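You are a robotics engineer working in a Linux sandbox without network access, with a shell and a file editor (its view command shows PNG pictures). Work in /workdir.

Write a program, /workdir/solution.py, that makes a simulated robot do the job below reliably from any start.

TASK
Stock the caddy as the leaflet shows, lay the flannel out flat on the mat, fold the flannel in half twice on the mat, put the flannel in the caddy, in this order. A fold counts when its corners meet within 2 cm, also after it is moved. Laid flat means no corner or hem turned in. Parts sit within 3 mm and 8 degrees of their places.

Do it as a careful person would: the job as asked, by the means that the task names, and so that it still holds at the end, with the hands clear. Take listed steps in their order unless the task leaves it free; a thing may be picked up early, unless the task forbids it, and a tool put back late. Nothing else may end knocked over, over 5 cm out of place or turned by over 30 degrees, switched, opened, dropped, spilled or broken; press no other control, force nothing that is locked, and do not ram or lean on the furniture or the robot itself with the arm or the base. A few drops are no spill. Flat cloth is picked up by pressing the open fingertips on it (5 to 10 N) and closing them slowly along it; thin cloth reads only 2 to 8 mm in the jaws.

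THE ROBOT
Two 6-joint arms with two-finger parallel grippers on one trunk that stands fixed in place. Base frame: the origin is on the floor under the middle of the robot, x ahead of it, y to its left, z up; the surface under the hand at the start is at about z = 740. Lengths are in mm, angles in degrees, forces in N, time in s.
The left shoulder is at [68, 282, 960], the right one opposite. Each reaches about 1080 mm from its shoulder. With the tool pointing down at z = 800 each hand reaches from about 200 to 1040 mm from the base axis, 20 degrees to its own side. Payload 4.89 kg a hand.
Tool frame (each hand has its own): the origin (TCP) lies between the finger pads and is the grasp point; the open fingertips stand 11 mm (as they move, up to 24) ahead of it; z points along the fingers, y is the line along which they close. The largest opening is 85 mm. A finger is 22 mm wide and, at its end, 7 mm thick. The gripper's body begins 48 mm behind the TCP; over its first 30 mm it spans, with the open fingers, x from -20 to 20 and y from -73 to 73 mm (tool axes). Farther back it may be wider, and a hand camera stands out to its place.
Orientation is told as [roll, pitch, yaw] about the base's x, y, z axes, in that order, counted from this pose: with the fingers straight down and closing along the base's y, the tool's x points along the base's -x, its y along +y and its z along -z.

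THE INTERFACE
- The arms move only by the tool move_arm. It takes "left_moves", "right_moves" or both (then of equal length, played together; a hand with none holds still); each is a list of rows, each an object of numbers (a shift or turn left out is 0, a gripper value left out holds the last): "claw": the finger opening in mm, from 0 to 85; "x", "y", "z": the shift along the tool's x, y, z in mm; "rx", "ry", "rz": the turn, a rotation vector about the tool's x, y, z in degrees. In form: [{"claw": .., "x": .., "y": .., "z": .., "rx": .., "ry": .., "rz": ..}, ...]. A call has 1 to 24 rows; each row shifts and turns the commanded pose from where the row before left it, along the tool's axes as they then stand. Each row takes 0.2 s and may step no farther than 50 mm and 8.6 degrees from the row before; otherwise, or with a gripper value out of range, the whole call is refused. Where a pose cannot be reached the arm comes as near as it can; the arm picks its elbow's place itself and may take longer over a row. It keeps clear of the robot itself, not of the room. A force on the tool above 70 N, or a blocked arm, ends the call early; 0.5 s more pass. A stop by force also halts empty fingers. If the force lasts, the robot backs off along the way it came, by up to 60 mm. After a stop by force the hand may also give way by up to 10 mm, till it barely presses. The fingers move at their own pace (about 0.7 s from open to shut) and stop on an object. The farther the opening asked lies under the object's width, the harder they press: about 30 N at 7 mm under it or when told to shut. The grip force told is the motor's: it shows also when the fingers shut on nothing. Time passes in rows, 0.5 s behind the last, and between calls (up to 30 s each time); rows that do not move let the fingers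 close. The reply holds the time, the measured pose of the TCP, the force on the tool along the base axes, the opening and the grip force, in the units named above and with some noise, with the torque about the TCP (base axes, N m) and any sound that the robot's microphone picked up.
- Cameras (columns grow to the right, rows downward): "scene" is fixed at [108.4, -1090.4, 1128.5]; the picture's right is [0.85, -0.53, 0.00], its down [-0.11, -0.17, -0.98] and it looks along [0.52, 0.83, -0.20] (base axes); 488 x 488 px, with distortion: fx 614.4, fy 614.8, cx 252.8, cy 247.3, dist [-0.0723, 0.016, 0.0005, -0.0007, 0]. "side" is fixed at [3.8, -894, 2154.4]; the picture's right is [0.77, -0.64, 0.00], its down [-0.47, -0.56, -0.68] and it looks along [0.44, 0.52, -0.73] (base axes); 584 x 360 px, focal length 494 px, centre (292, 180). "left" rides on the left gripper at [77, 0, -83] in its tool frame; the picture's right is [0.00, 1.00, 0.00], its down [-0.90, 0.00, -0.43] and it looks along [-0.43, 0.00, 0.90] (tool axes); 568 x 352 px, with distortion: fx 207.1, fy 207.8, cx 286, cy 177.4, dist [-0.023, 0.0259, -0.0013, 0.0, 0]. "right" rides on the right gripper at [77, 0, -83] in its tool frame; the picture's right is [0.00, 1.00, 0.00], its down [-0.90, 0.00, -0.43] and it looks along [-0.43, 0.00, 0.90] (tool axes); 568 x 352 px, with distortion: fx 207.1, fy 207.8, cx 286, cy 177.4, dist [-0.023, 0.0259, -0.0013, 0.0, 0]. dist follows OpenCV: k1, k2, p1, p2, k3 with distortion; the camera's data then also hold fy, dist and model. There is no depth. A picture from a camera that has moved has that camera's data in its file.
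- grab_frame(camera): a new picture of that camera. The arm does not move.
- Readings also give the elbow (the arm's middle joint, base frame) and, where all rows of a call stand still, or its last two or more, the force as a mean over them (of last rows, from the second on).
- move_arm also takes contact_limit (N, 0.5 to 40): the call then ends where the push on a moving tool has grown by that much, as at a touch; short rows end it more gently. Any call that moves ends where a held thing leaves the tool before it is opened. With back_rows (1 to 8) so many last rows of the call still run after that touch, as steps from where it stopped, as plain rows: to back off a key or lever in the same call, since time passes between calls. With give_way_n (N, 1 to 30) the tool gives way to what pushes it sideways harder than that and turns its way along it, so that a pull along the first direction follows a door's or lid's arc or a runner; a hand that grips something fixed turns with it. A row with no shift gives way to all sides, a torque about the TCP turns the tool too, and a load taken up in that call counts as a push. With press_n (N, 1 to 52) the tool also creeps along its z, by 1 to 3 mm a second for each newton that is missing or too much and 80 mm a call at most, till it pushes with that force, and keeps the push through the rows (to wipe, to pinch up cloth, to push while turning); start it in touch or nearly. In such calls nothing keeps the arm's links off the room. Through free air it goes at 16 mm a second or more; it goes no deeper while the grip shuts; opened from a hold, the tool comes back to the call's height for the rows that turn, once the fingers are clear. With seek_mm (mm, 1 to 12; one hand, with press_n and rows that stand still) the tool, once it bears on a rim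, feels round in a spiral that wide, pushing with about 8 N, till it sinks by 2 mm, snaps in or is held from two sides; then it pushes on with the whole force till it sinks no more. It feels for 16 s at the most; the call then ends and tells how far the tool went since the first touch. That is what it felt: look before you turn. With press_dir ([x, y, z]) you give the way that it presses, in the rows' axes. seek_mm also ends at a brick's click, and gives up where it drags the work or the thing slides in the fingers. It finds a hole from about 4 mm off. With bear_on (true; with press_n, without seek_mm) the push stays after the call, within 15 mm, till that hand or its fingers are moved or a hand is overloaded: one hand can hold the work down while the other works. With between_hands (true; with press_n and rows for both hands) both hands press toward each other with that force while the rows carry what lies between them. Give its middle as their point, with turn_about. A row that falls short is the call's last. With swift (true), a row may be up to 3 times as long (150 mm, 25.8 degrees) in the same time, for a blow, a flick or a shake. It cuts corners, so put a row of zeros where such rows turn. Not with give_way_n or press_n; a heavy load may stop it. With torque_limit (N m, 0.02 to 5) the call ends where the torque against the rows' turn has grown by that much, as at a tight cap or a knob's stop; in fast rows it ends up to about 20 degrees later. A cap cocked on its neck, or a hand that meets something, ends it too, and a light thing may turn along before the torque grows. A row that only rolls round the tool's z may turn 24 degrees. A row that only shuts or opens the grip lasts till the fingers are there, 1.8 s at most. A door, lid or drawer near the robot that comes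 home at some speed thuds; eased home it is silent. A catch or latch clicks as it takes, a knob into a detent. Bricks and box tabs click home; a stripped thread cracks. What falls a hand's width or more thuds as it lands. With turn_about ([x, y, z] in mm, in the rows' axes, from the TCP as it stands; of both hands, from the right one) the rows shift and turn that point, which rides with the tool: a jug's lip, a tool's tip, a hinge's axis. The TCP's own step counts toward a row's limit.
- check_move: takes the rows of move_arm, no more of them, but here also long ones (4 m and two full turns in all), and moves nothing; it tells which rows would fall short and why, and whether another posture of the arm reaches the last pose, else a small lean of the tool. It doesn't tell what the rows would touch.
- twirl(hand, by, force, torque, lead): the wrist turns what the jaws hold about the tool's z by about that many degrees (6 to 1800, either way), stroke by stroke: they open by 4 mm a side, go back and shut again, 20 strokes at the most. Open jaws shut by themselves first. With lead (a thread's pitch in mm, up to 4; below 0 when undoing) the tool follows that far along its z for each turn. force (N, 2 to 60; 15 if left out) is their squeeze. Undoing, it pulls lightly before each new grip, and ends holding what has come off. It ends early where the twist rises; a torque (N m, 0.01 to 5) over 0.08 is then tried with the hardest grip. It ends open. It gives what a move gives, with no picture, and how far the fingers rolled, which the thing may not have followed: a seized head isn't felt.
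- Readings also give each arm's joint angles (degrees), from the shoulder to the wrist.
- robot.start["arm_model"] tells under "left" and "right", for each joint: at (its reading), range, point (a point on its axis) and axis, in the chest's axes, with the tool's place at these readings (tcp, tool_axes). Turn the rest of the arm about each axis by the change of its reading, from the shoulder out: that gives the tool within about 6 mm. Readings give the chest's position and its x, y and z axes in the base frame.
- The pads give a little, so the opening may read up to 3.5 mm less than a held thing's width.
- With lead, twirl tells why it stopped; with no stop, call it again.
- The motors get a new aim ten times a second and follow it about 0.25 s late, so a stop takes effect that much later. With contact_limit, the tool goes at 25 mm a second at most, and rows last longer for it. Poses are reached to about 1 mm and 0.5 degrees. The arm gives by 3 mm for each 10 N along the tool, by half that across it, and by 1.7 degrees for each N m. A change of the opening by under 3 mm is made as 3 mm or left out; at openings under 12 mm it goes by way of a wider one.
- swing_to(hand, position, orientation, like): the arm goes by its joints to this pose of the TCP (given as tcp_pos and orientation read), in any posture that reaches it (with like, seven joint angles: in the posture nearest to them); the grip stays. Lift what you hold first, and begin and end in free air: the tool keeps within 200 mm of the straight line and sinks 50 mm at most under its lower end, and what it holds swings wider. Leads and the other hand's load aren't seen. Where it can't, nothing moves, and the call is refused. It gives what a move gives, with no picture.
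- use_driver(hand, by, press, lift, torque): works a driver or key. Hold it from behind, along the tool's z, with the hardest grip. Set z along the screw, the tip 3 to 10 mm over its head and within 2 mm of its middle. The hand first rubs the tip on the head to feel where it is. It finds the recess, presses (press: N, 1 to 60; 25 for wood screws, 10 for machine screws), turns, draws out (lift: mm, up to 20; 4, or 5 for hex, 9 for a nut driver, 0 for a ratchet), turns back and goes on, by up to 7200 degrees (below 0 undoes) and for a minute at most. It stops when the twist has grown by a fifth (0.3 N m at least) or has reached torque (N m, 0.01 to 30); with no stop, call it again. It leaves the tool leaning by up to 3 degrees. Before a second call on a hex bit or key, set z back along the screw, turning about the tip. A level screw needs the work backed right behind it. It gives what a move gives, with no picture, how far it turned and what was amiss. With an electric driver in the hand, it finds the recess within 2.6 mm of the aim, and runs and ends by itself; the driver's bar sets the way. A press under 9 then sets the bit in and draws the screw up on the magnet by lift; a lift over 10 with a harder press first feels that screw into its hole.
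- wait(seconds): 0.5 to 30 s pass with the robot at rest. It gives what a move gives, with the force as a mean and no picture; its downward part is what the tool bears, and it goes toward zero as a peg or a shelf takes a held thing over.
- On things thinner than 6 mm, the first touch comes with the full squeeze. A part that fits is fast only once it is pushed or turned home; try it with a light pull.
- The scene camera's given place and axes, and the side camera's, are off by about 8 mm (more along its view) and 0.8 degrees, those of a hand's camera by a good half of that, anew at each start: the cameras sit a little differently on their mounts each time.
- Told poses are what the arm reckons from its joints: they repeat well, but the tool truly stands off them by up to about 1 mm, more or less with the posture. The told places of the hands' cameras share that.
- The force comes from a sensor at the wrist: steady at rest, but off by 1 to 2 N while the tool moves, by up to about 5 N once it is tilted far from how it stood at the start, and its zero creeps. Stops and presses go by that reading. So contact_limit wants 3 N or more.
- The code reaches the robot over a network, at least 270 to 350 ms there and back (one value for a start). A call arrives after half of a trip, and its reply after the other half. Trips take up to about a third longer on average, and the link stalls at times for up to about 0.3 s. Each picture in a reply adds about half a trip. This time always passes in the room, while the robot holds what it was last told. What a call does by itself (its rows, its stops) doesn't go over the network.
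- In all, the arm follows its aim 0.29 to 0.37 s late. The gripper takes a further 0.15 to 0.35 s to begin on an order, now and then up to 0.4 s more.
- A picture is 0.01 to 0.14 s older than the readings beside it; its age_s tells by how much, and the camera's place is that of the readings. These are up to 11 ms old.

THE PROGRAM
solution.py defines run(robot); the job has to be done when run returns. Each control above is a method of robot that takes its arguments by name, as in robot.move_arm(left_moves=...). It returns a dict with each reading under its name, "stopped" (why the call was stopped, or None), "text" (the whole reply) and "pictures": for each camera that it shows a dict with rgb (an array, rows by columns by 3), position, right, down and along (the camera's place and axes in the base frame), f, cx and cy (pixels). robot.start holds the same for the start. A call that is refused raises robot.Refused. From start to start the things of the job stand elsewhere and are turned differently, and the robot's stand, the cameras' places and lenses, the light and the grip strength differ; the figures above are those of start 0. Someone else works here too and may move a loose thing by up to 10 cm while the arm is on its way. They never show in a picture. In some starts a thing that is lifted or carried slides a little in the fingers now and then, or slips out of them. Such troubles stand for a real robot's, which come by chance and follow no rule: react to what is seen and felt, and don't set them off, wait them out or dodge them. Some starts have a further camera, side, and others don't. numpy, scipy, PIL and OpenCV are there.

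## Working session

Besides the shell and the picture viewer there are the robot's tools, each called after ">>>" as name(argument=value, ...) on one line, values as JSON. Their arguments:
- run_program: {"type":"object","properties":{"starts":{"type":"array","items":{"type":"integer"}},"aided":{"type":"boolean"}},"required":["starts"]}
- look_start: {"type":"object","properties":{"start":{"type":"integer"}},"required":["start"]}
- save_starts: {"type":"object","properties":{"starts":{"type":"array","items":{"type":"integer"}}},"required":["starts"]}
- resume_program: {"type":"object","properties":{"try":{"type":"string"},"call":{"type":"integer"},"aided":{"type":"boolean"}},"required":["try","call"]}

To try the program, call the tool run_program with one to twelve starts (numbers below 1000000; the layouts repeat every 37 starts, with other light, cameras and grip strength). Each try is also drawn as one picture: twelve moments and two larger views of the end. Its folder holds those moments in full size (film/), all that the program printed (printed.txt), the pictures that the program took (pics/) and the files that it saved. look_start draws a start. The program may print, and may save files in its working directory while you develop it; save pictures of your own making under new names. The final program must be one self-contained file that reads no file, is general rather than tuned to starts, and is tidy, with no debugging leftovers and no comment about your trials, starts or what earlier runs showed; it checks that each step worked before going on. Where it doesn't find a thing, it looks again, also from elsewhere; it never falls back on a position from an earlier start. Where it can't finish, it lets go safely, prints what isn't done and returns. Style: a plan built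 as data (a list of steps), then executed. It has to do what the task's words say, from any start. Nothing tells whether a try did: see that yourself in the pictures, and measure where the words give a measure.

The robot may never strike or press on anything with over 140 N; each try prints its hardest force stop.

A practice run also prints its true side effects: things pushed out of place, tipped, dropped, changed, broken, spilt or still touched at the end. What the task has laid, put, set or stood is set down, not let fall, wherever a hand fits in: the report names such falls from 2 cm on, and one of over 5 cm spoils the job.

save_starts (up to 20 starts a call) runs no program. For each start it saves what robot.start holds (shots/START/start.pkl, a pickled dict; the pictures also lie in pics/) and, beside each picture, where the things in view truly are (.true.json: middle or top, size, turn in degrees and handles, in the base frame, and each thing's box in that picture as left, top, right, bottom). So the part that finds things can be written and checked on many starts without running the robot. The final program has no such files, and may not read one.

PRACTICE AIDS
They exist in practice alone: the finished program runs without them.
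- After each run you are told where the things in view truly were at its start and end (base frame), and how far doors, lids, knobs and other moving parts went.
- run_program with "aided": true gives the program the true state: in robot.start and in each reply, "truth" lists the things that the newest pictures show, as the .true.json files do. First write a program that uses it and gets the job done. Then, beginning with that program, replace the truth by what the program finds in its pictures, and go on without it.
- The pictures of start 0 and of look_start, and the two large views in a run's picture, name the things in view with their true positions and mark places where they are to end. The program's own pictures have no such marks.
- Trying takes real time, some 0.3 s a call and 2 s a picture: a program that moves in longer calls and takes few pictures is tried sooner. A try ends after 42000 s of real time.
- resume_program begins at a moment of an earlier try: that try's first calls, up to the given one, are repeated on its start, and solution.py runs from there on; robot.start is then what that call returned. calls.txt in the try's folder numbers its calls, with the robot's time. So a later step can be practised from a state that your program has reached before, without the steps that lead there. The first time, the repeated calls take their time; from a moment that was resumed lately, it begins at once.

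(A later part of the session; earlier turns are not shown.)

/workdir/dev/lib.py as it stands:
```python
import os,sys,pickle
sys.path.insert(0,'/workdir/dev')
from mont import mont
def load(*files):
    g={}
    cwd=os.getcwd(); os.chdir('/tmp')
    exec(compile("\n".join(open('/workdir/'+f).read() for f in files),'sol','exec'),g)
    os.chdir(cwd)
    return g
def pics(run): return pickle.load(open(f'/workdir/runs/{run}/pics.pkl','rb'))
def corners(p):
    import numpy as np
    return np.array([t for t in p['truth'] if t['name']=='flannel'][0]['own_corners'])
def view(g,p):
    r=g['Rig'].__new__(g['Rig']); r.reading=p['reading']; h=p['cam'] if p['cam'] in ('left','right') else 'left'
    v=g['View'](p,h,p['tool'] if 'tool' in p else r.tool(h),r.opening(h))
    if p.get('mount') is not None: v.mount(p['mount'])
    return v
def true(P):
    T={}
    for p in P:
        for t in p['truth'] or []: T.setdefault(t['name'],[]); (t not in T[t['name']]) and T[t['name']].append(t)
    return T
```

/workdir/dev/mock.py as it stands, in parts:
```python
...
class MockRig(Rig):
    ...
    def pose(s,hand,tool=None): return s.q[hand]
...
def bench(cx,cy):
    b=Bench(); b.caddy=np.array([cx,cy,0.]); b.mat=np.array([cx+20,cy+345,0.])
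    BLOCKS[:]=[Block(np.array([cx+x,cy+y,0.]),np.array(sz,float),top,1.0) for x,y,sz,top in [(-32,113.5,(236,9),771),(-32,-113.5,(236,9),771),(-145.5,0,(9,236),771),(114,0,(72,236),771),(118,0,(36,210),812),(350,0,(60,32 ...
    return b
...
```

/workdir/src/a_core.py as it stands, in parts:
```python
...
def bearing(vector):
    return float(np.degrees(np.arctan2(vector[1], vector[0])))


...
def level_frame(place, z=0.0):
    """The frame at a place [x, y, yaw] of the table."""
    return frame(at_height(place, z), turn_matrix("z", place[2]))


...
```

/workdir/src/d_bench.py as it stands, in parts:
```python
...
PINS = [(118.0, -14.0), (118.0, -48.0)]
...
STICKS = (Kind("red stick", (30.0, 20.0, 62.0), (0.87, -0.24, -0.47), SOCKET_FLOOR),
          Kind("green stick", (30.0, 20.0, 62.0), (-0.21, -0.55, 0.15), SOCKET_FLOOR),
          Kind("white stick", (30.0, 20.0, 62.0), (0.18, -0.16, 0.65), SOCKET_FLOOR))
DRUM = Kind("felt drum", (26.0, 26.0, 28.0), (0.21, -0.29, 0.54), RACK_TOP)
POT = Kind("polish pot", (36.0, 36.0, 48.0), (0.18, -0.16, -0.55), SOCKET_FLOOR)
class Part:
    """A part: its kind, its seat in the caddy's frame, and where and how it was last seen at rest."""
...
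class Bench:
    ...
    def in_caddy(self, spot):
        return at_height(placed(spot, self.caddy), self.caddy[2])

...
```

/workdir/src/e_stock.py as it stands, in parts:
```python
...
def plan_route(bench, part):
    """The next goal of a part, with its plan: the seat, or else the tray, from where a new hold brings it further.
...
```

```bash
cd /workdir; sed -n 60,184p src/d_bench.py
```

```text
        outline = circle(self.size[0]) if self.round else rectangle((0, 0), self.size[:2], 1.5)
        shape = prism(outline, *self.core, 4.5, crease=True)
        if self is POT:
            seam = shape[:, 8] == -1
            shape[seam, 6:9], shape[seam, 12] = shape[seam, 9:12], True
            body = prism(0.98 * outline, -self.size[2] / 2, self.core[0], 4.5)
            shape = np.vstack([shape, body[body[:, 8] != 1]])
        shape[:, :3] -= BEVEL * np.abs(shape[:, 8:9]) * (shape[:, 6:9] + shape[:, 9:12])
        return shape


STICKS = (Kind("red stick", (30.0, 20.0, 62.0), (0.87, -0.24, -0.47), SOCKET_FLOOR),
          Kind("green stick", (30.0, 20.0, 62.0), (-0.21, -0.55, 0.15), SOCKET_FLOOR),
          Kind("white stick", (30.0, 20.0, 62.0), (0.18, -0.16, 0.65), SOCKET_FLOOR))
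DRUM = Kind("felt drum", (26.0, 26.0, 28.0), (0.21, -0.29, 0.54), RACK_TOP)
POT = Kind("polish pot", (36.0, 36.0, 48.0), (0.18, -0.16, -0.55), SOCKET_FLOOR)


class Part:
    """A part: its kind, its seat in the caddy's frame, and where and how it was last seen at rest."""

    def __init__(self, kind, seat):
        self.kind, self.seat, self.seated = kind, seat, False
        self.place, self.level, self.stance = None, TABLE, 0

    @property
    def frame(self):
        return self.kind.frame(self.place, self.level, self.stance)

    @property
    def block(self):
        size = self.kind.extent(self.stance)
        rounding = size[0] / 2 if self.kind.round and self.stance == 0 else 0.0
        return Block(self.place, size[:2] - 2 * rounding, self.level + size[2], rounding)


# ---------------------------------------------------------------- seeing the things

def likeness(tones, wanted, shade=0.0):
    """How like the wanted tone the tones are (0 to 1); they may be darker by the shade."""
    misses = tones - wanted
    misses[..., 2] -= np.clip(misses[..., 2], -shade, 0)
    return np.exp(-0.5 * ((misses / (np.array([0.06, 0.06, 0.25]) + 0.12 * np.abs(wanted))) ** 2).sum(axis=-1))


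def grid(middle, half, cell, z):
    x, y = np.meshgrid(*[c + np.arange(-h, h + 1e-6, cell) for c, h in zip(middle[:2], half)], indexing="ij")
    return np.dstack([x, y, np.full_like(x, z)])


def layers(views, images, points, blocks=()):
    """What each view's image shows at a two-dimensional array of points; NaN where it does not see them."""
    return np.array([np.where(in_sight(view, points, blocks), view.sample(image, points), np.nan) for view, image in zip(views, images)])


def mean_seen(values, axis=None):
    return np.nansum(values, axis=axis) / (np.isfinite(values).sum(axis=axis) + 0.3)


def contrast(image, inner, outer):
    return cv2.filter2D(image, -1, inner / inner.sum() - outer / outer.sum(), borderType=cv2.BORDER_REPLICATE)


def bare_table(views):
    """For each view, the silhouette of all that hides the blue table top."""
    points, silhouettes = grid((800, 50), (200, 550), 8.0, TABLE), []
    for own in ([view for view in views if view.hand == hand] for hand in HANDS):
        blues = [view.tones[..., 1] - view.tones[..., 0] for view in own]
        level = np.percentile(np.concatenate([view.sample(blue, points)[view.shows(points)] for view, blue in zip(own, blues)]), 92)
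        silhouettes += [Silhouette(view, (blue - level + 0.3) / 0.18) for view, blue in zip(own, blues)]
    return silhouettes


def footprint(views, size):
    """The rough place of a rectangle of this size that hides the table top; None if there is none."""
    points, plain = grid((850, 100), (380, 700), 4.0, TABLE), bare_table(views)
    bare = np.sort(np.nan_to_num(layers(plain, [view.outside for view in plain], points)), axis=0)[-2]
    best = (0.4, None)
    for yaw in np.arange(-30.0, 31.0, 2.0):
        gap = Block(np.array([0, 0, yaw]), size, 0).gap(grid((0, 0), (280, 280), 4.0, 0))
        score = contrast(bare, np.abs(gap - 6) < 7, np.abs(gap + 14) < 13)
        if score.max() > best[0]:
            best = (score.max(), at_height(points.reshape(-1, 3)[score.argmax()], yaw))
    log("footprint", *best)  #D
    return best[1]


def calibrate(views, fingers, mat, caddy):
    """How both cameras sit on their mounts, and the exact places of mat and caddy; None if the pictures do not fit."""
    plain = bare_table(views)
    pads = [(view, view.pads(), np.eye(4)) for view in fingers]

    def sights(values, pictures):
        for view in pictures + fingers:
            view.mount(values[:12].reshape(2, 6)[HANDS.index(view.hand)])
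        things = (MAT_SHAPE, level_frame(values[12:15])), (CADDY_SHAPE, level_frame(values[15:]))
        return [(view, *thing) for view in pictures for thing in things]

    spread = [4, 4, 6, 0.5, 0.5, 0.5] * 2 + [10, 10, 3] * 2
    values, _ = fit(lambda trial: sights(trial, plain), np.r_[np.zeros(12), mat, caddy], spread, (20, 12, 6))
    values, _ = fit(lambda trial: sights(trial, views), values, spread, (4, 3))
    values, quality = fit(lambda trial: sights(trial, views) + pads, values, spread, (6, 4, 2.5, 2))
    log("calibration", quality, np.round(values, 2).tolist())  #D
    return (dict(zip(HANDS, values[:12].reshape(2, 6))), values[12:15], values[15:]) if quality > 0.75 else None


class Bench:
    """What is known of the things on the table."""

    def __init__(self):
        self.mat = self.caddy = None
        self.table_tones = {}
        self.parts = []

    def colours(self, view):
        return view.tones - self.table_tones[view.hand]

    def in_caddy(self, spot):
        return at_height(placed(spot, self.caddy), self.caddy[2])

    def level(self, points):
        """The height of the surface under the points."""
        gaps = [Block(place, size, 0).gap(points) for place, size in ((self.caddy, CADDY_SIZE), (self.mat, MAT_SIZE))]
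        return np.select([gaps[0] < 0, gaps[1] < 0], [TRAY_FLOOR, MAT_TOP], TABLE)
```

```bash
cd /workdir; grep -n "Part(\|^PINS\|^SOCKETS\|POT_SEAT" src/*.py; cd dev; python - <<'EOF'
from mock import *
b=bench(763,-140)
b.parts=[Part(k,(118.,y)) for k,y in zip(STICKS,(94.,60.,26.))]+[Part(DRUM,p) for p in PINS]+[Part(POT,(118.,-90.))]
for p in b.parts[:5]: p.place=b.in_caddy(p.seat); p.level=p.kind.seat_level; p.stance=0; p.seated=True
pot=b.parts[5]; pot.level=740.
for place in ([907,-302,86.],[850,-380,10.],[700,-330,200.],[980,-400,300.]):
    pot.place=np.array(place); pot.stance=1; pot.level=740.
    goal,hold,end=plan_route(b,pot); print(goal,hold.hand,hold.pose(pot.frame),hold.pose(level_frame(b.caddy)@end))
pot.stance=0; pot.level=746.
for yaw in (0,90,180,270):
    pot.place=b.in_caddy((-50,0))+[0,0,yaw]
    goal,hold,end=plan_route(b,pot); print(goal,hold.hand,hold.pose(pot.frame),hold.pose(level_frame(b.caddy)@end), bearing(end[:2,0]))
EOF
```

```text
src/d_bench.py:10:PINS = [(118.0, -14.0), (118.0, -48.0)]
src/d_bench.py:209:        self.parts = [Part(STICKS[kind], SLOTS[slot]) for slot, kind in zip(slots, kinds)] + [Part(DRUM, pin) for pin in PINS] + [Part(POT, RECESS)]
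Goal(spot=(-50.0, 0.0), level=746.0, stance=0, rim=746.0) right [ 908.9 -274.9  772.3   -2.2  -31.9   86. ] [ 698.7 -140.   797.1   58.     0.     0. ]
Goal(spot=(-50.0, 0.0), level=746.0, stance=1, rim=746.0) right [ 850.  -380.   774.9    0.     0.    10. ] [ 713.  -140.   780.9    0.     0.   -90. ]
Goal(spot=(-50.0, 0.0), level=746.0, stance=0, rim=746.0) right [ 680.1 -337.2  769.9   42.3   15.4   20. ] [ 724.2 -144.1  791.2  -42.3   15.4  -20. ]Traceback (most recent call last):
  File "<stdin>", line 8, in <module>
  File "sol", line 1021, in plan_route
Failed: no hold brings the polish pot to its seat
```

>>> run_program(starts=[1,2,4,5,6,10,13,14,19,20,24,25], aided=true)

```text
start 1: the program ran to its end; ended at 972 s after 470 calls; force stops 0; side effects: none; picture: runs/053_start1/film.png
truly, at the start (base frame, mm): red compound stick middle [997.0, -211.0, 771.0], turned 40.0 degrees; green compound stick middle [843.0, -218.0, 771.0], turned 55.0 degrees; white compound stick middle [751.0, -326.0, 771.0], turned 105.0 degrees; felt drum middle [999.0, -302.0, 754.0], turned 20.0 degrees; felt drum middle [736.0, -191.0, 754.0], turned 3.0 degrees; polish pot middle [859.0, -400.0, 764.0], turned 156.0 degrees; flannel middle [847.0, 331.0, 765.0], its own corners [[851.0, 435.0, 763.0], [825.0, 343.0, 743.0], [818.0, 210.0, 743.0], [904.0, 341.0, 743.0]], 18% lying open; mat top [833.0, 305.0, 742.0], turned -90.0 degrees; caddy top [781.0, -40.0, 746.0], turned -90.0 degrees
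truly, at the end (base frame, mm): red compound stick middle [931.0, 55.0, 779.0], turned 90.0 degrees; green compound stick middle [930.0, 19.0, 779.0], turned 90.0 degrees; white compound stick middle [931.0, -17.0, 779.0], turned 90.0 degrees; felt drum middle [931.0, -87.0, 782.0], turned 90.0 degrees; felt drum middle [931.0, -53.0, 782.0], turned 24.0 degrees; polish pot middle [932.0, -129.0, 772.0], turned -88.0 degrees; flannel middle [800.0, -39.0, 751.0], its own corners [[720.0, -108.0, 753.0], [728.0, -114.0, 754.0], [719.0, -117.0, 751.0], [734.0, -121.0, 749.0]], 26% lying open; mat top [833.0, 305.0, 742.0], turned -90.0 degrees; caddy top [781.0, -39.0, 746.0], turned -90.0 degrees

start 2: the program ran to its end; ended at 936 s after 487 calls; force stops 0; side effects: none; picture: runs/053_start2/film.png
truly, at the start (base frame, mm): red compound stick middle [1005.0, -307.0, 771.0], turned -59.0 degrees; green compound stick middle [734.0, -372.0, 771.0], turned 17.0 degrees; white compound stick middle [723.0, -256.0, 771.0], turned 129.0 degrees; felt drum middle [756.0, -195.0, 754.0], turned 131.0 degrees; felt drum middle [864.0, -253.0, 754.0], turned -73.0 degrees; polish pot middle [860.0, -198.0, 764.0], turned 66.0 degrees; flannel middle [741.0, 347.0, 764.0], its own corners [[810.0, 418.0, 760.0], [731.0, 365.0, 743.0], [647.0, 274.0, 743.0], [788.0, 316.0, 743.0]], 18% lying open; mat top [783.0, 305.0, 742.0], turned -90.0 degrees; caddy top [731.0, -40.0, 746.0], turned -90.0 degrees
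truly, at the end (base frame, mm): red compound stick middle [880.0, 58.0, 779.0], turned -90.0 degrees; green compound stick middle [880.0, 21.0, 779.0], turned -90.0 degrees; white compound stick middle [880.0, -15.0, 779.0], turned -89.0 degrees; felt drum middle [880.0, -50.0, 782.0], turned 163.0 degrees; felt drum middle [880.0, -84.0, 782.0], turned -170.0 degrees; polish pot middle [880.0, -127.0, 772.0], turned -92.0 degrees; flannel middle [738.0, -38.0, 751.0], its own corners [[660.0, -120.0, 751.0], [667.0, -111.0, 748.0], [679.0, -120.0, 747.0], [673.0, -120.0, 760.0]], 27% lying open; mat top [783.0, 305.0, 742.0], turned -90.0 degrees; caddy top [730.0, -37.0, 746.0], turned -90.0 degrees

start 4: the program ran to its end; ended at 1254 s after 583 calls; force stops 0; side effects: none; picture: runs/053_start4/film.png
truly, at the start (base frame, mm): red compound stick middle [980.0, -183.0, 771.0], turned 144.0 degrees; green compound stick middle [863.0, -263.0, 771.0], turned 2.0 degrees; white compound stick middle [802.0, -292.0, 771.0], turned 154.0 degrees; felt drum middle [970.0, -234.0, 754.0], turned 25.0 degrees; felt drum middle [690.0, -247.0, 754.0], turned 138.0 degrees; polish pot middle [803.0, -220.0, 764.0], turned 147.0 degrees; flannel middle [836.0, 269.0, 766.0], its own corners [[852.0, 360.0, 757.0], [815.0, 272.0, 743.0], [830.0, 161.0, 743.0], [898.0, 264.0, 743.0]], 17% lying open; mat top [783.0, 305.0, 742.0], turned -90.0 degrees; caddy top [731.0, -40.0, 746.0], turned -90.0 degrees; polishing caddy middle [763.0, -40.0, 764.0], turned -90.0 degrees
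truly, at the end (base frame, mm): red compound stick middle [879.0, 57.0, 779.0], turned 91.0 degrees; green compound stick middle [880.0, 21.0, 779.0], turned 91.0 degrees; white compound stick middle [880.0, -15.0, 779.0], turned 91.0 degrees; felt drum middle [880.0, -85.0, 782.0], turned 95.0 degrees; felt drum middle [880.0, -51.0, 782.0], turned -143.0 degrees; polish pot middle [881.0, -126.0, 772.0], turned -89.0 degrees; flannel middle [737.0, -39.0, 750.0], its own corners [[669.0, -113.0, 748.0], [658.0, -103.0, 762.0], [656.0, -116.0, 755.0], [657.0, -112.0, 747.0]], 26% lying open; mat top [783.0, 305.0, 742.0], turned -90.0 degrees; caddy top [730.0, -38.0, 746.0], turned -90.0 degrees

start 5: the program ran to its end; ended at 1247 s after 591 calls; force stops 1, the hardest at 70 N; side effects: none; picture: runs/053_start5/film.png
truly, at the start (base frame, mm): red compound stick middle [929.0, -338.0, 771.0], turned -156.0 degrees; green compound stick middle [868.0, -216.0, 771.0], turned -56.0 degrees; white compound stick middle [985.0, -230.0, 771.0], turned -13.0 degrees; felt drum middle [805.0, -299.0, 754.0], turned -82.0 degrees; felt drum middle [948.0, -98.0, 754.0], turned -110.0 degrees; polish pot middle [752.0, -233.0, 764.0], turned -27.0 degrees; flannel middle [751.0, 295.0, 764.0], its own corners [[819.0, 372.0, 752.0], [745.0, 318.0, 743.0], [708.0, 209.0, 743.0], [783.0, 252.0, 743.0]], 16% lying open; caddy top [731.0, -40.0, 746.0], turned -90.0 degrees; polishing caddy middle [763.0, -40.0, 764.0], turned -90.0 degrees
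truly, at the end (base frame, mm): red compound stick middle [880.0, 52.0, 779.0], turned -90.0 degrees; green compound stick middle [880.0, 16.0, 779.0], turned 89.0 degrees; white compound stick middle [880.0, -19.0, 779.0], turned 90.0 degrees; felt drum middle [879.0, -56.0, 782.0], turned -6.0 degrees; felt drum middle [879.0, -90.0, 782.0], turned -40.0 degrees; polish pot middle [879.0, -132.0, 772.0], turned -90.0 degrees; flannel middle [765.0, 291.0, 749.0], its own corners [[851.0, 149.0, 773.0], [656.0, 156.0, 755.0], [633.0, 436.0, 756.0], [808.0, 437.0, 757.0]], 65% lying open; mat top [783.0, 305.0, 742.0], turned -90.0 degrees; caddy top [729.0, -41.0, 746.0], turned -90.0 degrees
Stopped: LIMIT. Not done: lay the flannel out flat; fold the flannel in half; fold the flannel in half again; see where the caddy stands; put the flannel in the caddy.

start 6: the program ran to its end; ended at 1279 s after 581 calls; force stops 0; side effects: none; picture: runs/053_start6/film.png
truly, at the start (base frame, mm): red compound stick middle [867.0, -217.0, 771.0], turned -71.0 degrees; green compound stick middle [675.0, -168.0, 771.0], turned -54.0 degrees; white compound stick middle [928.0, -167.0, 771.0], turned 116.0 degrees; felt drum middle [931.0, -240.0, 754.0], turned 169.0 degrees; felt drum middle [990.0, -59.0, 754.0], turned 0.0 degrees; polish pot middle [747.0, -213.0, 764.0], turned 51.0 degrees; flannel middle [797.0, 307.0, 764.0], its own corners [[807.0, 415.0, 753.0], [780.0, 316.0, 743.0], [777.0, 184.0, 743.0], [844.0, 325.0, 744.0]], 18% lying open; mat top [783.0, 355.0, 742.0], turned -90.0 degrees; caddy top [731.0, 10.0, 746.0], turned -90.0 degrees
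truly, at the end (base frame, mm): red compound stick middle [882.0, 102.0, 779.0], turned -90.0 degrees; green compound stick middle [881.0, 67.0, 779.0], turned 90.0 degrees; white compound stick middle [882.0, 30.0, 779.0], turned -90.0 degrees; felt drum middle [881.0, -39.0, 782.0], turned -120.0 degrees; felt drum middle [881.0, -6.0, 782.0], turned 79.0 degrees; polish pot middle [882.0, -82.0, 772.0], turned -91.0 degrees; flannel middle [758.0, 344.0, 747.0], its own corners [[616.0, 197.0, 743.0], [639.0, 505.0, 743.0], [862.0, 482.0, 755.0], [811.0, 205.0, 754.0]], 68% lying open; mat top [783.0, 355.0, 742.0], turned -90.0 degrees; caddy top [731.0, 9.0, 746.0], turned -90.0 degrees
Stopped: LIMIT. Not done: lay the flannel out flat; fold the flannel in half; fold the flannel in half again; see where the caddy stands; put the flannel in the caddy.

start 10: the program ran to its end; ended at 1237 s after 590 calls; force stops 0; side effects: none; picture: runs/053_start10/film.png
truly, at the start (base frame, mm): red compound stick middle [631.0, -331.0, 771.0], turned 86.0 degrees; green compound stick middle [890.0, -193.0, 771.0], turned 121.0 degrees; white compound stick middle [874.0, -315.0, 771.0], turned 121.0 degrees; felt drum middle [639.0, -286.0, 754.0], turned -7.0 degrees; felt drum middle [740.0, -253.0, 754.0], turned -66.0 degrees; polish pot middle [623.0, -213.0, 764.0], turned 167.0 degrees; flannel middle [712.0, 326.0, 766.0], its own corners [[763.0, 411.0, 743.0], [699.0, 344.0, 743.0], [661.0, 221.0, 743.0], [763.0, 305.0, 743.0]], 18% lying open; mat top [783.0, 305.0, 742.0], turned -90.0 degrees; caddy top [731.0, -40.0, 746.0], turned -90.0 degrees; polishing caddy middle [763.0, -40.0, 764.0], turned -90.0 degrees
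truly, at the end (base frame, mm): red compound stick middle [882.0, 58.0, 779.0], turned 91.0 degrees; green compound stick middle [881.0, 23.0, 779.0], turned -90.0 degrees; white compound stick middle [882.0, -14.0, 779.0], turned 91.0 degrees; felt drum middle [883.0, -83.0, 782.0], turned -75.0 degrees; felt drum middle [882.0, -49.0, 782.0], turned 6.0 degrees; polish pot middle [883.0, -125.0, 772.0], turned -87.0 degrees; flannel middle [757.0, 295.0, 746.0], its own corners [[835.0, 438.0, 772.0], [623.0, 412.0, 746.0], [624.0, 142.0, 743.0], [857.0, 154.0, 743.0]], 66% lying open; mat top [783.0, 305.0, 742.0], turned -90.0 degrees; caddy top [732.0, -37.0, 746.0], turned -89.0 degrees
Stopped: LIMIT. Not done: lay the flannel out flat; fold the flannel in half; fold the flannel in half again; see where the caddy stands; put the flannel in the caddy.

start 13: the program ran to its end; ended at 811 s after 397 calls; force stops 0; side effects: none; picture: runs/053_start13/film.png
truly, at the start (base frame, mm): red compound stick middle [728.0, -344.0, 771.0], turned 120.0 degrees; green compound stick middle [821.0, -240.0, 771.0], turned -169.0 degrees; white compound stick middle [813.0, -306.0, 771.0], turned -45.0 degrees; felt drum middle [750.0, -292.0, 754.0], turned -152.0 degrees; felt drum middle [724.0, -241.0, 754.0], turned 147.0 degrees; polish pot middle [895.0, -310.0, 764.0], turned 167.0 degrees; flannel middle [843.0, 294.0, 766.0], its own corners [[904.0, 370.0, 755.0], [834.0, 307.0, 743.0], [782.0, 199.0, 743.0], [887.0, 265.0, 743.0]], 17% lying open; mat top [833.0, 255.0, 742.0], turned -90.0 degrees; caddy top [781.0, -90.0, 746.0], turned -90.0 degrees; polishing caddy middle [813.0, -90.0, 764.0], turned -90.0 degrees
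truly, at the end (base frame, mm): red compound stick middle [932.0, 6.0, 779.0], turned 90.0 degrees; green compound stick middle [933.0, -31.0, 779.0], turned -90.0 degrees; white compound stick middle [933.0, -67.0, 779.0], turned 90.0 degrees; felt drum middle [933.0, -137.0, 782.0], turned -82.0 degrees; felt drum middle [933.0, -103.0, 782.0], turned 177.0 degrees; polish pot middle [933.0, -178.0, 772.0], turned -86.0 degrees; flannel middle [789.0, -90.0, 750.0], its own corners [[724.0, -172.0, 749.0], [710.0, -159.0, 761.0], [709.0, -164.0, 752.0], [712.0, -165.0, 749.0]], 26% lying open; mat top [833.0, 255.0, 742.0], turned -90.0 degrees; caddy top [783.0, -89.0, 746.0], turned -90.0 degrees

start 14: the program ran to its end; ended at 303 s after 170 calls; force stops 0; side effects: none; picture: runs/053_start14/film.png
truly, at the start (base frame, mm): red compound stick middle [765.0, -190.0, 771.0], turned 119.0 degrees; green compound stick middle [936.0, -215.0, 771.0], turned 173.0 degrees; white compound stick middle [850.0, -142.0, 771.0], turned -179.0 degrees; felt drum middle [709.0, -111.0, 754.0], turned -52.0 degrees; felt drum middle [964.0, 49.0, 754.0], turned -66.0 degrees; polish pot middle [636.0, -166.0, 764.0], turned -57.0 degrees; flannel middle [760.0, 459.0, 763.0], its own corners [[814.0, 535.0, 763.0], [750.0, 480.0, 743.0], [666.0, 360.0, 743.0], [806.0, 437.0, 743.0]], 19% lying open; mat top [783.0, 405.0, 742.0], turned -90.0 degrees; caddy top [731.0, 60.0, 746.0], turned -90.0 degrees; polishing caddy middle [763.0, 60.0, 764.0], turned -90.0 degrees
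truly, at the end (base frame, mm): red compound stick middle [819.0, 10.0, 756.0], turned 175.0 degrees; green compound stick middle [881.0, 119.0, 779.0], turned 90.0 degrees; white compound stick middle [881.0, 83.0, 779.0], turned 90.0 degrees; felt drum middle [881.0, 47.0, 782.0], turned 51.0 degrees; felt drum middle [881.0, 13.0, 782.0], turned -166.0 degrees; polish pot middle [881.0, -29.0, 772.0], turned -89.0 degrees; flannel middle [760.0, 459.0, 763.0], its own corners [[814.0, 535.0, 763.0], [750.0, 480.0, 743.0], [666.0, 360.0, 743.0], [806.0, 437.0, 743.0]], 19% lying open; caddy top [731.0, 60.0, 746.0], turned -90.0 degrees
Stopped: no hold brings the red stick to its seat. Not done: seat the parts that had to wait; lay the flannel out flat; fold the flannel in half; fold the flannel in half again; see where the caddy stands; put the flannel in the caddy.

start 19: the program ran to its end; ended at 1264 s after 612 calls; force stops 0; side effects: none; picture: runs/053_start19/film.png
truly, at the start (base frame, mm): red compound stick middle [840.0, -295.0, 771.0], turned 16.0 degrees; green compound stick middle [816.0, -364.0, 771.0], turned 85.0 degrees; white compound stick middle [741.0, -349.0, 771.0], turned 101.0 degrees; felt drum middle [735.0, -468.0, 754.0], turned 177.0 degrees; felt drum middle [679.0, -380.0, 754.0], turned -38.0 degrees; polish pot middle [912.0, -335.0, 764.0], turned 37.0 degrees; flannel middle [760.0, 256.0, 766.0], its own corners [[819.0, 332.0, 750.0], [747.0, 270.0, 743.0], [693.0, 157.0, 743.0], [808.0, 249.0, 751.0]], 17% lying open; mat top [783.0, 205.0, 742.0], turned -90.0 degrees; caddy top [731.0, -140.0, 746.0], turned -90.0 degrees; polishing caddy middle [763.0, -140.0, 764.0], turned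 -90.0 degrees
truly, at the end (base frame, mm): red compound stick middle [881.0, -47.0, 779.0], turned 90.0 degrees; green compound stick middle [880.0, -82.0, 779.0], turned 90.0 degrees; white compound stick middle [880.0, -118.0, 779.0], turned -90.0 degrees; felt drum middle [880.0, -189.0, 782.0], turned -113.0 degrees; felt drum middle [880.0, -155.0, 782.0], turned 33.0 degrees; polish pot middle [879.0, -231.0, 772.0], turned -93.0 degrees; flannel middle [735.0, -141.0, 750.0], its own corners [[654.0, -214.0, 747.0], [667.0, -220.0, 747.0], [655.0, -214.0, 756.0], [654.0, -214.0, 749.0]], 27% lying open; mat top [783.0, 205.0, 742.0], turned -90.0 degrees; caddy top [730.0, -140.0, 746.0], turned -90.0 degrees; polishing caddy middle [762.0, -140.0, 764.0], turned -90.0 degrees

start 20: the program ran to its end; ended at 1032 s after 486 calls; force stops 0; side effects: none; picture: runs/053_start20/film.png
truly, at the start (base frame, mm): red compound stick middle [789.0, -297.0, 771.0], turned 78.0 degrees; green compound stick middle [650.0, -383.0, 771.0], turned 150.0 degrees; white compound stick middle [828.0, -352.0, 771.0], turned -36.0 degrees; felt drum middle [799.0, -447.0, 754.0], turned -85.0 degrees; felt drum middle [868.0, -289.0, 754.0], turned -11.0 degrees; polish pot middle [944.0, -417.0, 764.0], turned 130.0 degrees; flannel middle [751.0, 234.0, 762.0], its own corners [[795.0, 332.0, 755.0], [741.0, 258.0, 743.0], [693.0, 115.0, 743.0], [795.0, 231.0, 743.0]], 19% lying open; mat top [783.0, 205.0, 742.0], turned -90.0 degrees; caddy top [731.0, -140.0, 746.0], turned -90.0 degrees
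truly, at the end (base frame, mm): red compound stick middle [879.0, -44.0, 779.0], turned 90.0 degrees; green compound stick middle [879.0, -80.0, 779.0], turned -90.0 degrees; white compound stick middle [880.0, -117.0, 779.0], turned -90.0 degrees; felt drum middle [880.0, -153.0, 782.0], turned -155.0 degrees; felt drum middle [880.0, -187.0, 782.0], turned -21.0 degrees; polish pot middle [880.0, -228.0, 772.0], turned -85.0 degrees; flannel middle [752.0, -139.0, 751.0], its own corners [[678.0, -215.0, 753.0], [672.0, -205.0, 748.0], [688.0, -222.0, 750.0], [685.0, -221.0, 752.0]], 26% lying open; mat top [783.0, 205.0, 742.0], turned -90.0 degrees; caddy top [730.0, -139.0, 746.0], turned -90.0 degrees; polishing caddy middle [762.0, -139.0, 764.0], turned -90.0 degrees

start 24: the program ran to its end; ended at 1190 s after 537 calls; force stops 0; side effects: none; picture: runs/053_start24/film.png
truly, at the start (base frame, mm): red compound stick middle [857.0, -243.0, 771.0], turned 178.0 degrees; green compound stick middle [985.0, -216.0, 771.0], turned -163.0 degrees; white compound stick middle [995.0, -71.0, 771.0], turned 4.0 degrees; felt drum middle [766.0, -332.0, 754.0], turned -168.0 degrees; felt drum middle [796.0, -154.0, 754.0], turned -103.0 degrees; polish pot middle [683.0, -181.0, 764.0], turned 125.0 degrees; flannel middle [881.0, 305.0, 766.0], its own corners [[908.0, 401.0, 755.0], [866.0, 321.0, 743.0], [844.0, 182.0, 743.0], [934.0, 304.0, 743.0]], 18% lying open; mat top [833.0, 355.0, 742.0], turned -90.0 degrees; caddy top [781.0, 10.0, 746.0], turned -90.0 degrees; polishing caddy middle [813.0, 10.0, 764.0], turned -90.0 degrees
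truly, at the end (base frame, mm): red compound stick middle [933.0, 101.0, 779.0], turned 90.0 degrees; green compound stick middle [933.0, 64.0, 779.0], turned -90.0 degrees; white compound stick middle [933.0, 29.0, 779.0], turned 89.0 degrees; felt drum middle [932.0, -41.0, 782.0], turned -109.0 degrees; felt drum middle [933.0, -7.0, 782.0], turned 46.0 degrees; polish pot middle [932.0, -83.0, 772.0], turned -89.0 degrees; flannel middle [813.0, 344.0, 745.0], its own corners [[655.0, 201.0, 750.0], [869.0, 184.0, 752.0], [866.0, 492.0, 752.0], [686.0, 513.0, 743.0]], 79% lying open; mat top [833.0, 355.0, 742.0], turned -90.0 degrees; caddy top [783.0, 8.0, 746.0], turned -90.0 degrees
Stopped: LIMIT. Not done: lay the flannel out flat; fold the flannel in half; fold the flannel in half again; see where the caddy stands; put the flannel in the caddy.

start 25: the program ran to its end; ended at 1230 s after 603 calls; force stops 0; side effects: none; picture: runs/053_start25/film.png
truly, at the start (base frame, mm): red compound stick middle [668.0, -259.0, 771.0], turned -123.0 degrees; green compound stick middle [859.0, -324.0, 771.0], turned -167.0 degrees; white compound stick middle [740.0, -301.0, 771.0], turned -25.0 degrees; felt drum middle [926.0, -251.0, 754.0], turned -18.0 degrees; felt drum middle [732.0, -361.0, 754.0], turned -75.0 degrees; polish pot middle [832.0, -381.0, 764.0], turned -79.0 degrees; flannel middle [837.0, 276.0, 767.0], its own corners [[888.0, 368.0, 754.0], [822.0, 297.0, 743.0], [773.0, 191.0, 745.0], [878.0, 258.0, 743.0]], 17% lying open; mat top [833.0, 255.0, 742.0], turned -90.0 degrees; caddy top [781.0, -90.0, 746.0], turned -90.0 degrees; polishing caddy middle [813.0, -90.0, 764.0], turned -90.0 degrees
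truly, at the end (base frame, mm): red compound stick middle [931.0, 6.0, 779.0], turned -90.0 degrees; green compound stick middle [932.0, -30.0, 779.0], turned -90.0 degrees; white compound stick middle [931.0, -66.0, 779.0], turned 90.0 degrees; felt drum middle [931.0, -136.0, 782.0], turned 52.0 degrees; felt drum middle [931.0, -102.0, 782.0], turned -4.0 degrees; polish pot middle [932.0, -178.0, 772.0], turned -90.0 degrees; flannel middle [805.0, 259.0, 745.0], its own corners [[948.0, 424.0, 753.0], [648.0, 401.0, 757.0], [661.0, 95.0, 743.0], [949.0, 124.0, 750.0]], 94% lying open; mat top [833.0, 255.0, 742.0], turned -90.0 degrees; caddy top [781.0, -88.0, 746.0], turned -90.0 degrees
Stopped: LIMIT. Not done: lay the flannel out flat; fold the flannel in half; fold the flannel in half again; see where the caddy stands; put the flannel in the caddy.
```

```bash
cd /workdir; python dev/ls.py 053_start5 053_start6 053_start10 053_start24 053_start25 | cut -c1-175
```

```text
== 053_start5
         [lay ]
 255 p59   225, 265, 10|  151, 211,  1|  114, 102,  1|  189, 145,  1| 0.16 HEM 155.15 0.17 8.36
         hL3.3 T291 hL3.3 T395 hR4.4 triangle hL3.3 edge
 421 p68    32, 277,  6|  152,  -7, -1|  235,  39, 27|  246, 306,  1| 0.54 HEM 295.41 0.57 17.46
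         hR8.9 hL2.2 edge
 472 p71    70,  43, 21|  230,  57,  4|  219, 360, 10|   45, 340, 13| 0.73 HEM 302.93 0.76 7.54
         hF9.2,1.9 fling
 569 p81    15,  40, 13|  325,  74, 14|  296, 386,  3|   36, 348,  1| 0.95 FLAT? 0.99 [323.8 314.6 279.3 318.5] 4.73 [10.2 0.3 1.9 1.5]
         hR3.3 hL3.3 edge
 611 p84    76,  46,  3|  228,  48, 23|  235, 323,  2|   84, 358,  5| 0.67 HEM 309.56 0.7 4.18
         hF2.2,4.4 fling
 683 p92    16,  41,  9|  327,  30,  1|  323, 336,  1|   15, 347,  4| 0.98 FLAT? 1.01 [299. 314. 318.7 316.4] 2.46 [ 0.8 6.5 11.4 5.2]
         hR8.5 hL2.2 edge
 725 p95    27,  57, 16|  210,  49, 14|  220, 351, 18|   66, 358, 14| 0.75 HEM 305.01 0.78 8.06
         hF4.1,1.9 fling
 811 p104   15,  36, 13|  324,  60, 10|  300, 373,  1|    9, 337,  9| 0.95 FLAT? 0.99 [321.4 313.8 283.6 316.9] 3.39 [6.9 3.2 3.5 3.1]
         hR3.7 hL3.0 edge
 862 p107   72,  33,  8|  221,  40, 17|  223, 338,  3|   66, 347,  6| 0.7 HEM 313.34 0.73 5.0
         hF1.9,3.0 fling
 960 p117   11,  45,  1|  299,   4,  1|  325, 317,  1|   19, 352,  7| 0.97 FLAT? 1.0 [296.7 316.7 315.4 314.1] 3.42 [0.6 6.3 5.9 6.7]
         hR0.0 hR3.0 hL2.2 edge
1024 p121   61,  31, 14|  223,  37,  2|  228, 345, 10|   73, 338, 15| 0.74 HEM 308.92 0.76 9.78
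         SHORT !fling<take_by_faces<overhang<slide<go
1092 p126  -47,  40,-17|  111,  54,  2|   71, 358,  5|  -25, 328, -1| 0.63 HEM 291.06 0.64 8.26
         hL3.7 T356 hL3.3 T411 hR2.2 triangle hL3.0 edge
== 053_start6
         [lay ]
 275 p59   212, 259, 11|  185, 160,  1|  182,  28,  1|  249, 169,  2| 0.18 HEM 205.77 0.19 23.76
         hL3.7 T340 hL2.3 T423 hR2.1 triangle hL2.1 edge
 435 p68    64,  70, 13|  251,  49, 11|  221, 330,  6|   52, 359,  5| 0.64 HEM 299.53 0.66 15.06
         hR1.6 hL0.0 hL2.3 edge
 492 p72     6,  48,  5|  219,  20, 11|  222, 327,  5|   58, 340, 19| 0.81 HEM 296.07 0.84 6.68
         hF2.1,2.1 fling
 571 p80     5,  36,  5|  324,  21,  1|  308, 321,  1|   22, 347, 12| 0.99 FLAT? 1.04 [318.3 311.7 317.1 317.6] 4.42 [ 2.4 3.6 13.4 1.4]
         hR2.8 hL2.1 edge
 621 p83    68,  37, 14|  212,  40,  6|  228, 335,  2|   56, 350,  9| 0.65 HEM 313.84 0.68 7.63
         hF2.1,1.6 fling
 696 p91    10,  36, 10|  325,  25,  2|  330, 338,  4|   15, 351,  4| 1.0 FLAT? 1.04 [318.2 314.7 316.2 316.7] 1.75 [1.6 3.9 4.2 1.5]
         IRON IRON IRON IRON
 738 p92    10,  36, 10|  325,  25,  1|  330, 339,  3|   15, 351,  4| 1.0 FLAT? 1.05 [323.1 315.4 314.7 316.8] 2.81 [2.7 7.2 4.7 0.8]
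         [fold] hF2.1,2.1
 848 p104  272,  58, 11|  -37,  53, -3|  -37,  58,-13|  268,  56,  4| 0.51 FOLDED [317.2 158.4 319. 159.7] [3.2 2.8 2.8 3.2] 
         [fold] hF2.3,3.2
 898 p114  104,  54,  2|  106,  52, 11|  101,  55, 15|  102,  54,  1| 0.26 FOLDED [155.7 162.4 160.6 160.5] [4.8 4. 4. 4.8] 
         [see ] [put ] hF8.1,13.1
 987 p128   55,-217,  9|   75,-231,  5|   82,-230,  5|   58,-212, 17| 0.28 FOLDED [168. 156.7 161.4 173.9] [18. 2.8 3.2 18. ] 
         !stow<check_tray<check_folds [lay ]
1000 p130   55,-217,  9|   75,-231,  5|   82,-230,  5|   58,-212, 17| 0.28 HEM 178.47 0.36 11.88
         FETCH hL5.5
1034 p131   56, 141,  3|   59, 110,  1|   71, 136,  3|   34, 134,  1| 0.12 HEM 89.84 0.14 11.37
         hL3.9 T253 hL3.9 T299 hL7.1 T311 hL2.8 T377 hR1.6 triangle hL2.3 edge
== 053_start10
         [lay ]
 281 p65   168, 304,  1|  104, 237,  1|   66, 114,  1|  168, 198,  1| 0.18 HEM 169.87 0.18 12.09
         hL3.7 T367 hL3.7 T430 hR2.2 triangle hL1.5 edge
 440 p74    49,  33,  1|  260,  52,  9|  255, 355,  9|   37, 333, 19| 0.69 HEM 300.35 0.71 8.32
         hF1.9,8.5 fling
 525 p83    20,  47,  1|  307,  18,  1|  323, 333,  5|   15, 350, 13| 0.99 FLAT? 1.01 [311.2 313. 313.9 314.4] 6.91 [13.6 4.1 2.9 1.4]
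         hR2.2 hL2.2 edge
 576 p86    52,  30,  3|  244,  40, 13|  234, 348,  2|   47, 342,  8| 0.74 HEM 311.49 0.77 4.41
         hF1.9,1.9 fling
 648 p94    10,  33,  4|  302,  45, 19|  319, 342,  1|   13, 349,  7| 0.95 FLAT? 1.0 [324.1 315.3 284.2 315. ] 10.32 [ 2. 18.9 0.3 1. ]
         hR3.0 hL0.0 hL2.2 edge
 713 p98    69,  -6, -1|  199,  53,  4|  231, 348, 22|   12, 302,  1| 0.76 HEM 308.77 0.8 7.55
         hF3.0,10.4 fling
 798 p107   22,  36,  1|  307,  18,  2|  322, 336,  1|   16, 348,  1| 0.95 FLAT? 0.99 [297.9 313. 301.5 316.3] 3.29 [1. 3.4 2. 2.2]
         hR1.9 hL3.0 edge
 852 p110   47,  51,  4|  249,  42,  5|  241, 354,  3|   61, 367,  5| 0.74 HEM 312.43 0.77 3.89
         hF1.5,9.6 fling
 929 p118   10,  34, 10|  309,  29, 21|  331, 338, 12|   20, 349,  4| 0.99 FLAT? 1.03 [317.3 315.9 314.5 313.5] 1.89 [0.9 8.9 1.7 1.1]
         IRON IRON IRON
 962 p119   10,  32,  5|  309,  29, 21|  333, 338,  9|   19, 349,  4| 0.99 FLAT? 1.04 [319.1 315.7 313.6 313.6] 1.94 [ 2. 10.6 1.2 0.6]
         [fold] hF1.9,1.9 !fold_once [lay ]
1081 p133  190, 199,  2|  214, 110,  2|  194, 203,  4|   78, 122, 28| 0.21 HEM 81.52 0.22 10.71
         hL3.7 T253 hL2.2 T411 hR2.2 triangle hL4.1 edge
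== 053_start24
         [lay ]
 425 p93   263, 245, 13|  221, 165,  1|  199,  26,  1|  289, 148,  1| 0.18 HEM 204.42 0.2 25.18
         hL4.8 T375 hL2.6 T425 hR2.9 triangle hL1.9 edge
 591 p102   60,  42, 10|  243,  42,  1|  203, 338, 33|   14, 339,  8| 0.69 HEM 297.69 0.72 17.28
         hR1.6 hL2.6 edge
 642 p105   61, 136,  2|  238,  35, 24|  212, 331, 12|   45, 338,  7| 0.66 HEM 250.26 0.7 3.12
         hL2.6 T314 hL2.9 T361 hL2.6 T375 hR2.6 triangle hL2.6 edge
 856 p116   92,  23,  8|  255,  35,  9|  238, 336,  8|   17, 322,  7| 0.61 HEM 301.14 0.63 16.14
         hR1.9 hL1.9 edge
 906 p119   58,  35, 11|  223,  57, 20|  219, 337,  6|   60, 347,  1| 0.72 HEM 311.35 0.76 4.25
         hF1.9,9.6 fling
 987 p127    9,  37,  8|  324,  51,  3|  325, 349,  1|   10, 351,  1| 0.98 FLAT? 1.03 [321.4 307.5 313. 317.9] 4.47 [2.2 9.9 1.9 2.1]
         hR2.6 hL3.2 edge
1036 p130   89,  37, 22|  215,  34,  3|  234, 341,  4|   50, 322,  4| 0.66 HEM 297.08 0.69 5.46
         hF1.9,2.6 fling
1140 p140    4,  40, 22|  311,  12,  3|  323, 326, 14|   10, 341,  4| 0.98 FLAT? 1.02 [301.8 314.6 320.9 316.9] 3.38 [0.7 1.2 0.6 6.3]
         hR1.6 hL1.9 edge
== 053_start25
         [lay ]
 247 p59   243, 311, 12|  177, 240,  1|  128, 134,  3|  233, 201,  1| 0.17 HEM 167.14 0.17 23.82
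         hL3.2 T310 hL2.4 T392 hR2.7 triangle hL2.0 edge
 416 p68    64,  20,  1|  308,  51,  5|  237, 348,  1|   19, 326,  1| 0.72 HEM 305.31 0.75 5.45
         hF2.0,1.5 fling
 486 p76    28,  47,  1|  295,  76,  1|  325, 355,  1|   12, 349,  1| 0.98 FLAT? 1.01 [308. 310.4 321.8 315.3] 6.08 [10.5 17.9 12.6 1.9]
         hR2.7 hL2.4 edge
 536 p79    44,  34, 13|  230,  42,  9|  227, 336,  4|   45, 343, 10| 0.77 HEM 312.45 0.81 6.29
         hF2.0,6.5 fling
 634 p89     0,  40, 11|  297,  38, 12|  325, 338,  8|   12, 353,  8| 0.99 FLAT? 1.03 [313.5 314.2 319.2 313.1] 2.39 [ 2.3 10.6 3.7 0.9]
         hR2.7 hL1.2 hL2.4 edge
 698 p93    72,  50,  1|  208,  39,  1|  215, 350,  3|   69, 354,  1| 0.67 HEM 305.15 0.69 8.76
         hF1.5,1.5 fling
 767 p101   30,  45,  1|  280,  42,  2|  332, 347,  2|   18, 347,  1| 0.94 FLAT? 1.0 [283.9 317.2 320.9 317.4] 4.99 [8.9 4.5 8.5 4.4]
         hR2.7 hL2.4 edge
 817 p104   43,  36, 10|  227,  43, 10|  229, 329,  4|   50, 347,  8| 0.77 HEM 312.29 0.8 7.24
         hF2.7,2.4 fling
 914 p114    2,  38,  4|  299,  53,  8|  309, 349,  8|    3, 345,  9| 0.96 FLAT? 0.99 [307.8 311.3 299.3 313.6] 2.6 [ 2.5 10.6 3.5 0.4]
         hR2.7 hL3.2 edge
 964 p117   72,  62,  1|  201,  41,  2|  187, 342, 12|   66, 357,  1| 0.67 HEM 298.67 0.69 9.25
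         hF1.5,2.4 fling
1045 p126   23,  50,  1|  315,  20, 11|  329, 332,  1|   18, 350,  1| 0.99 FLAT? 1.04 [316. 313.3 321.5 315.7] 1.91 [14.2 1.4 13.2 2.7]
         hR0.0 hR0.3 hR3.2 hL0.0 hL2.4 edge
1134 p132  101, -11,  5|  237,  39, 20|  233, 316,  3|   70, 296, 17| 0.63 HEM 311.27 0.67 13.16
         hF2.4,2.0 fling
1226 p142   16,  38,  1|  304,  67,  8|  303, 367, 11|    3, 344, 15| 0.94 FLAT? 0.99 [303.9 310.3 300.1 316.1] 4.31 [ 2.5 12.7 2.5 0.3]
```

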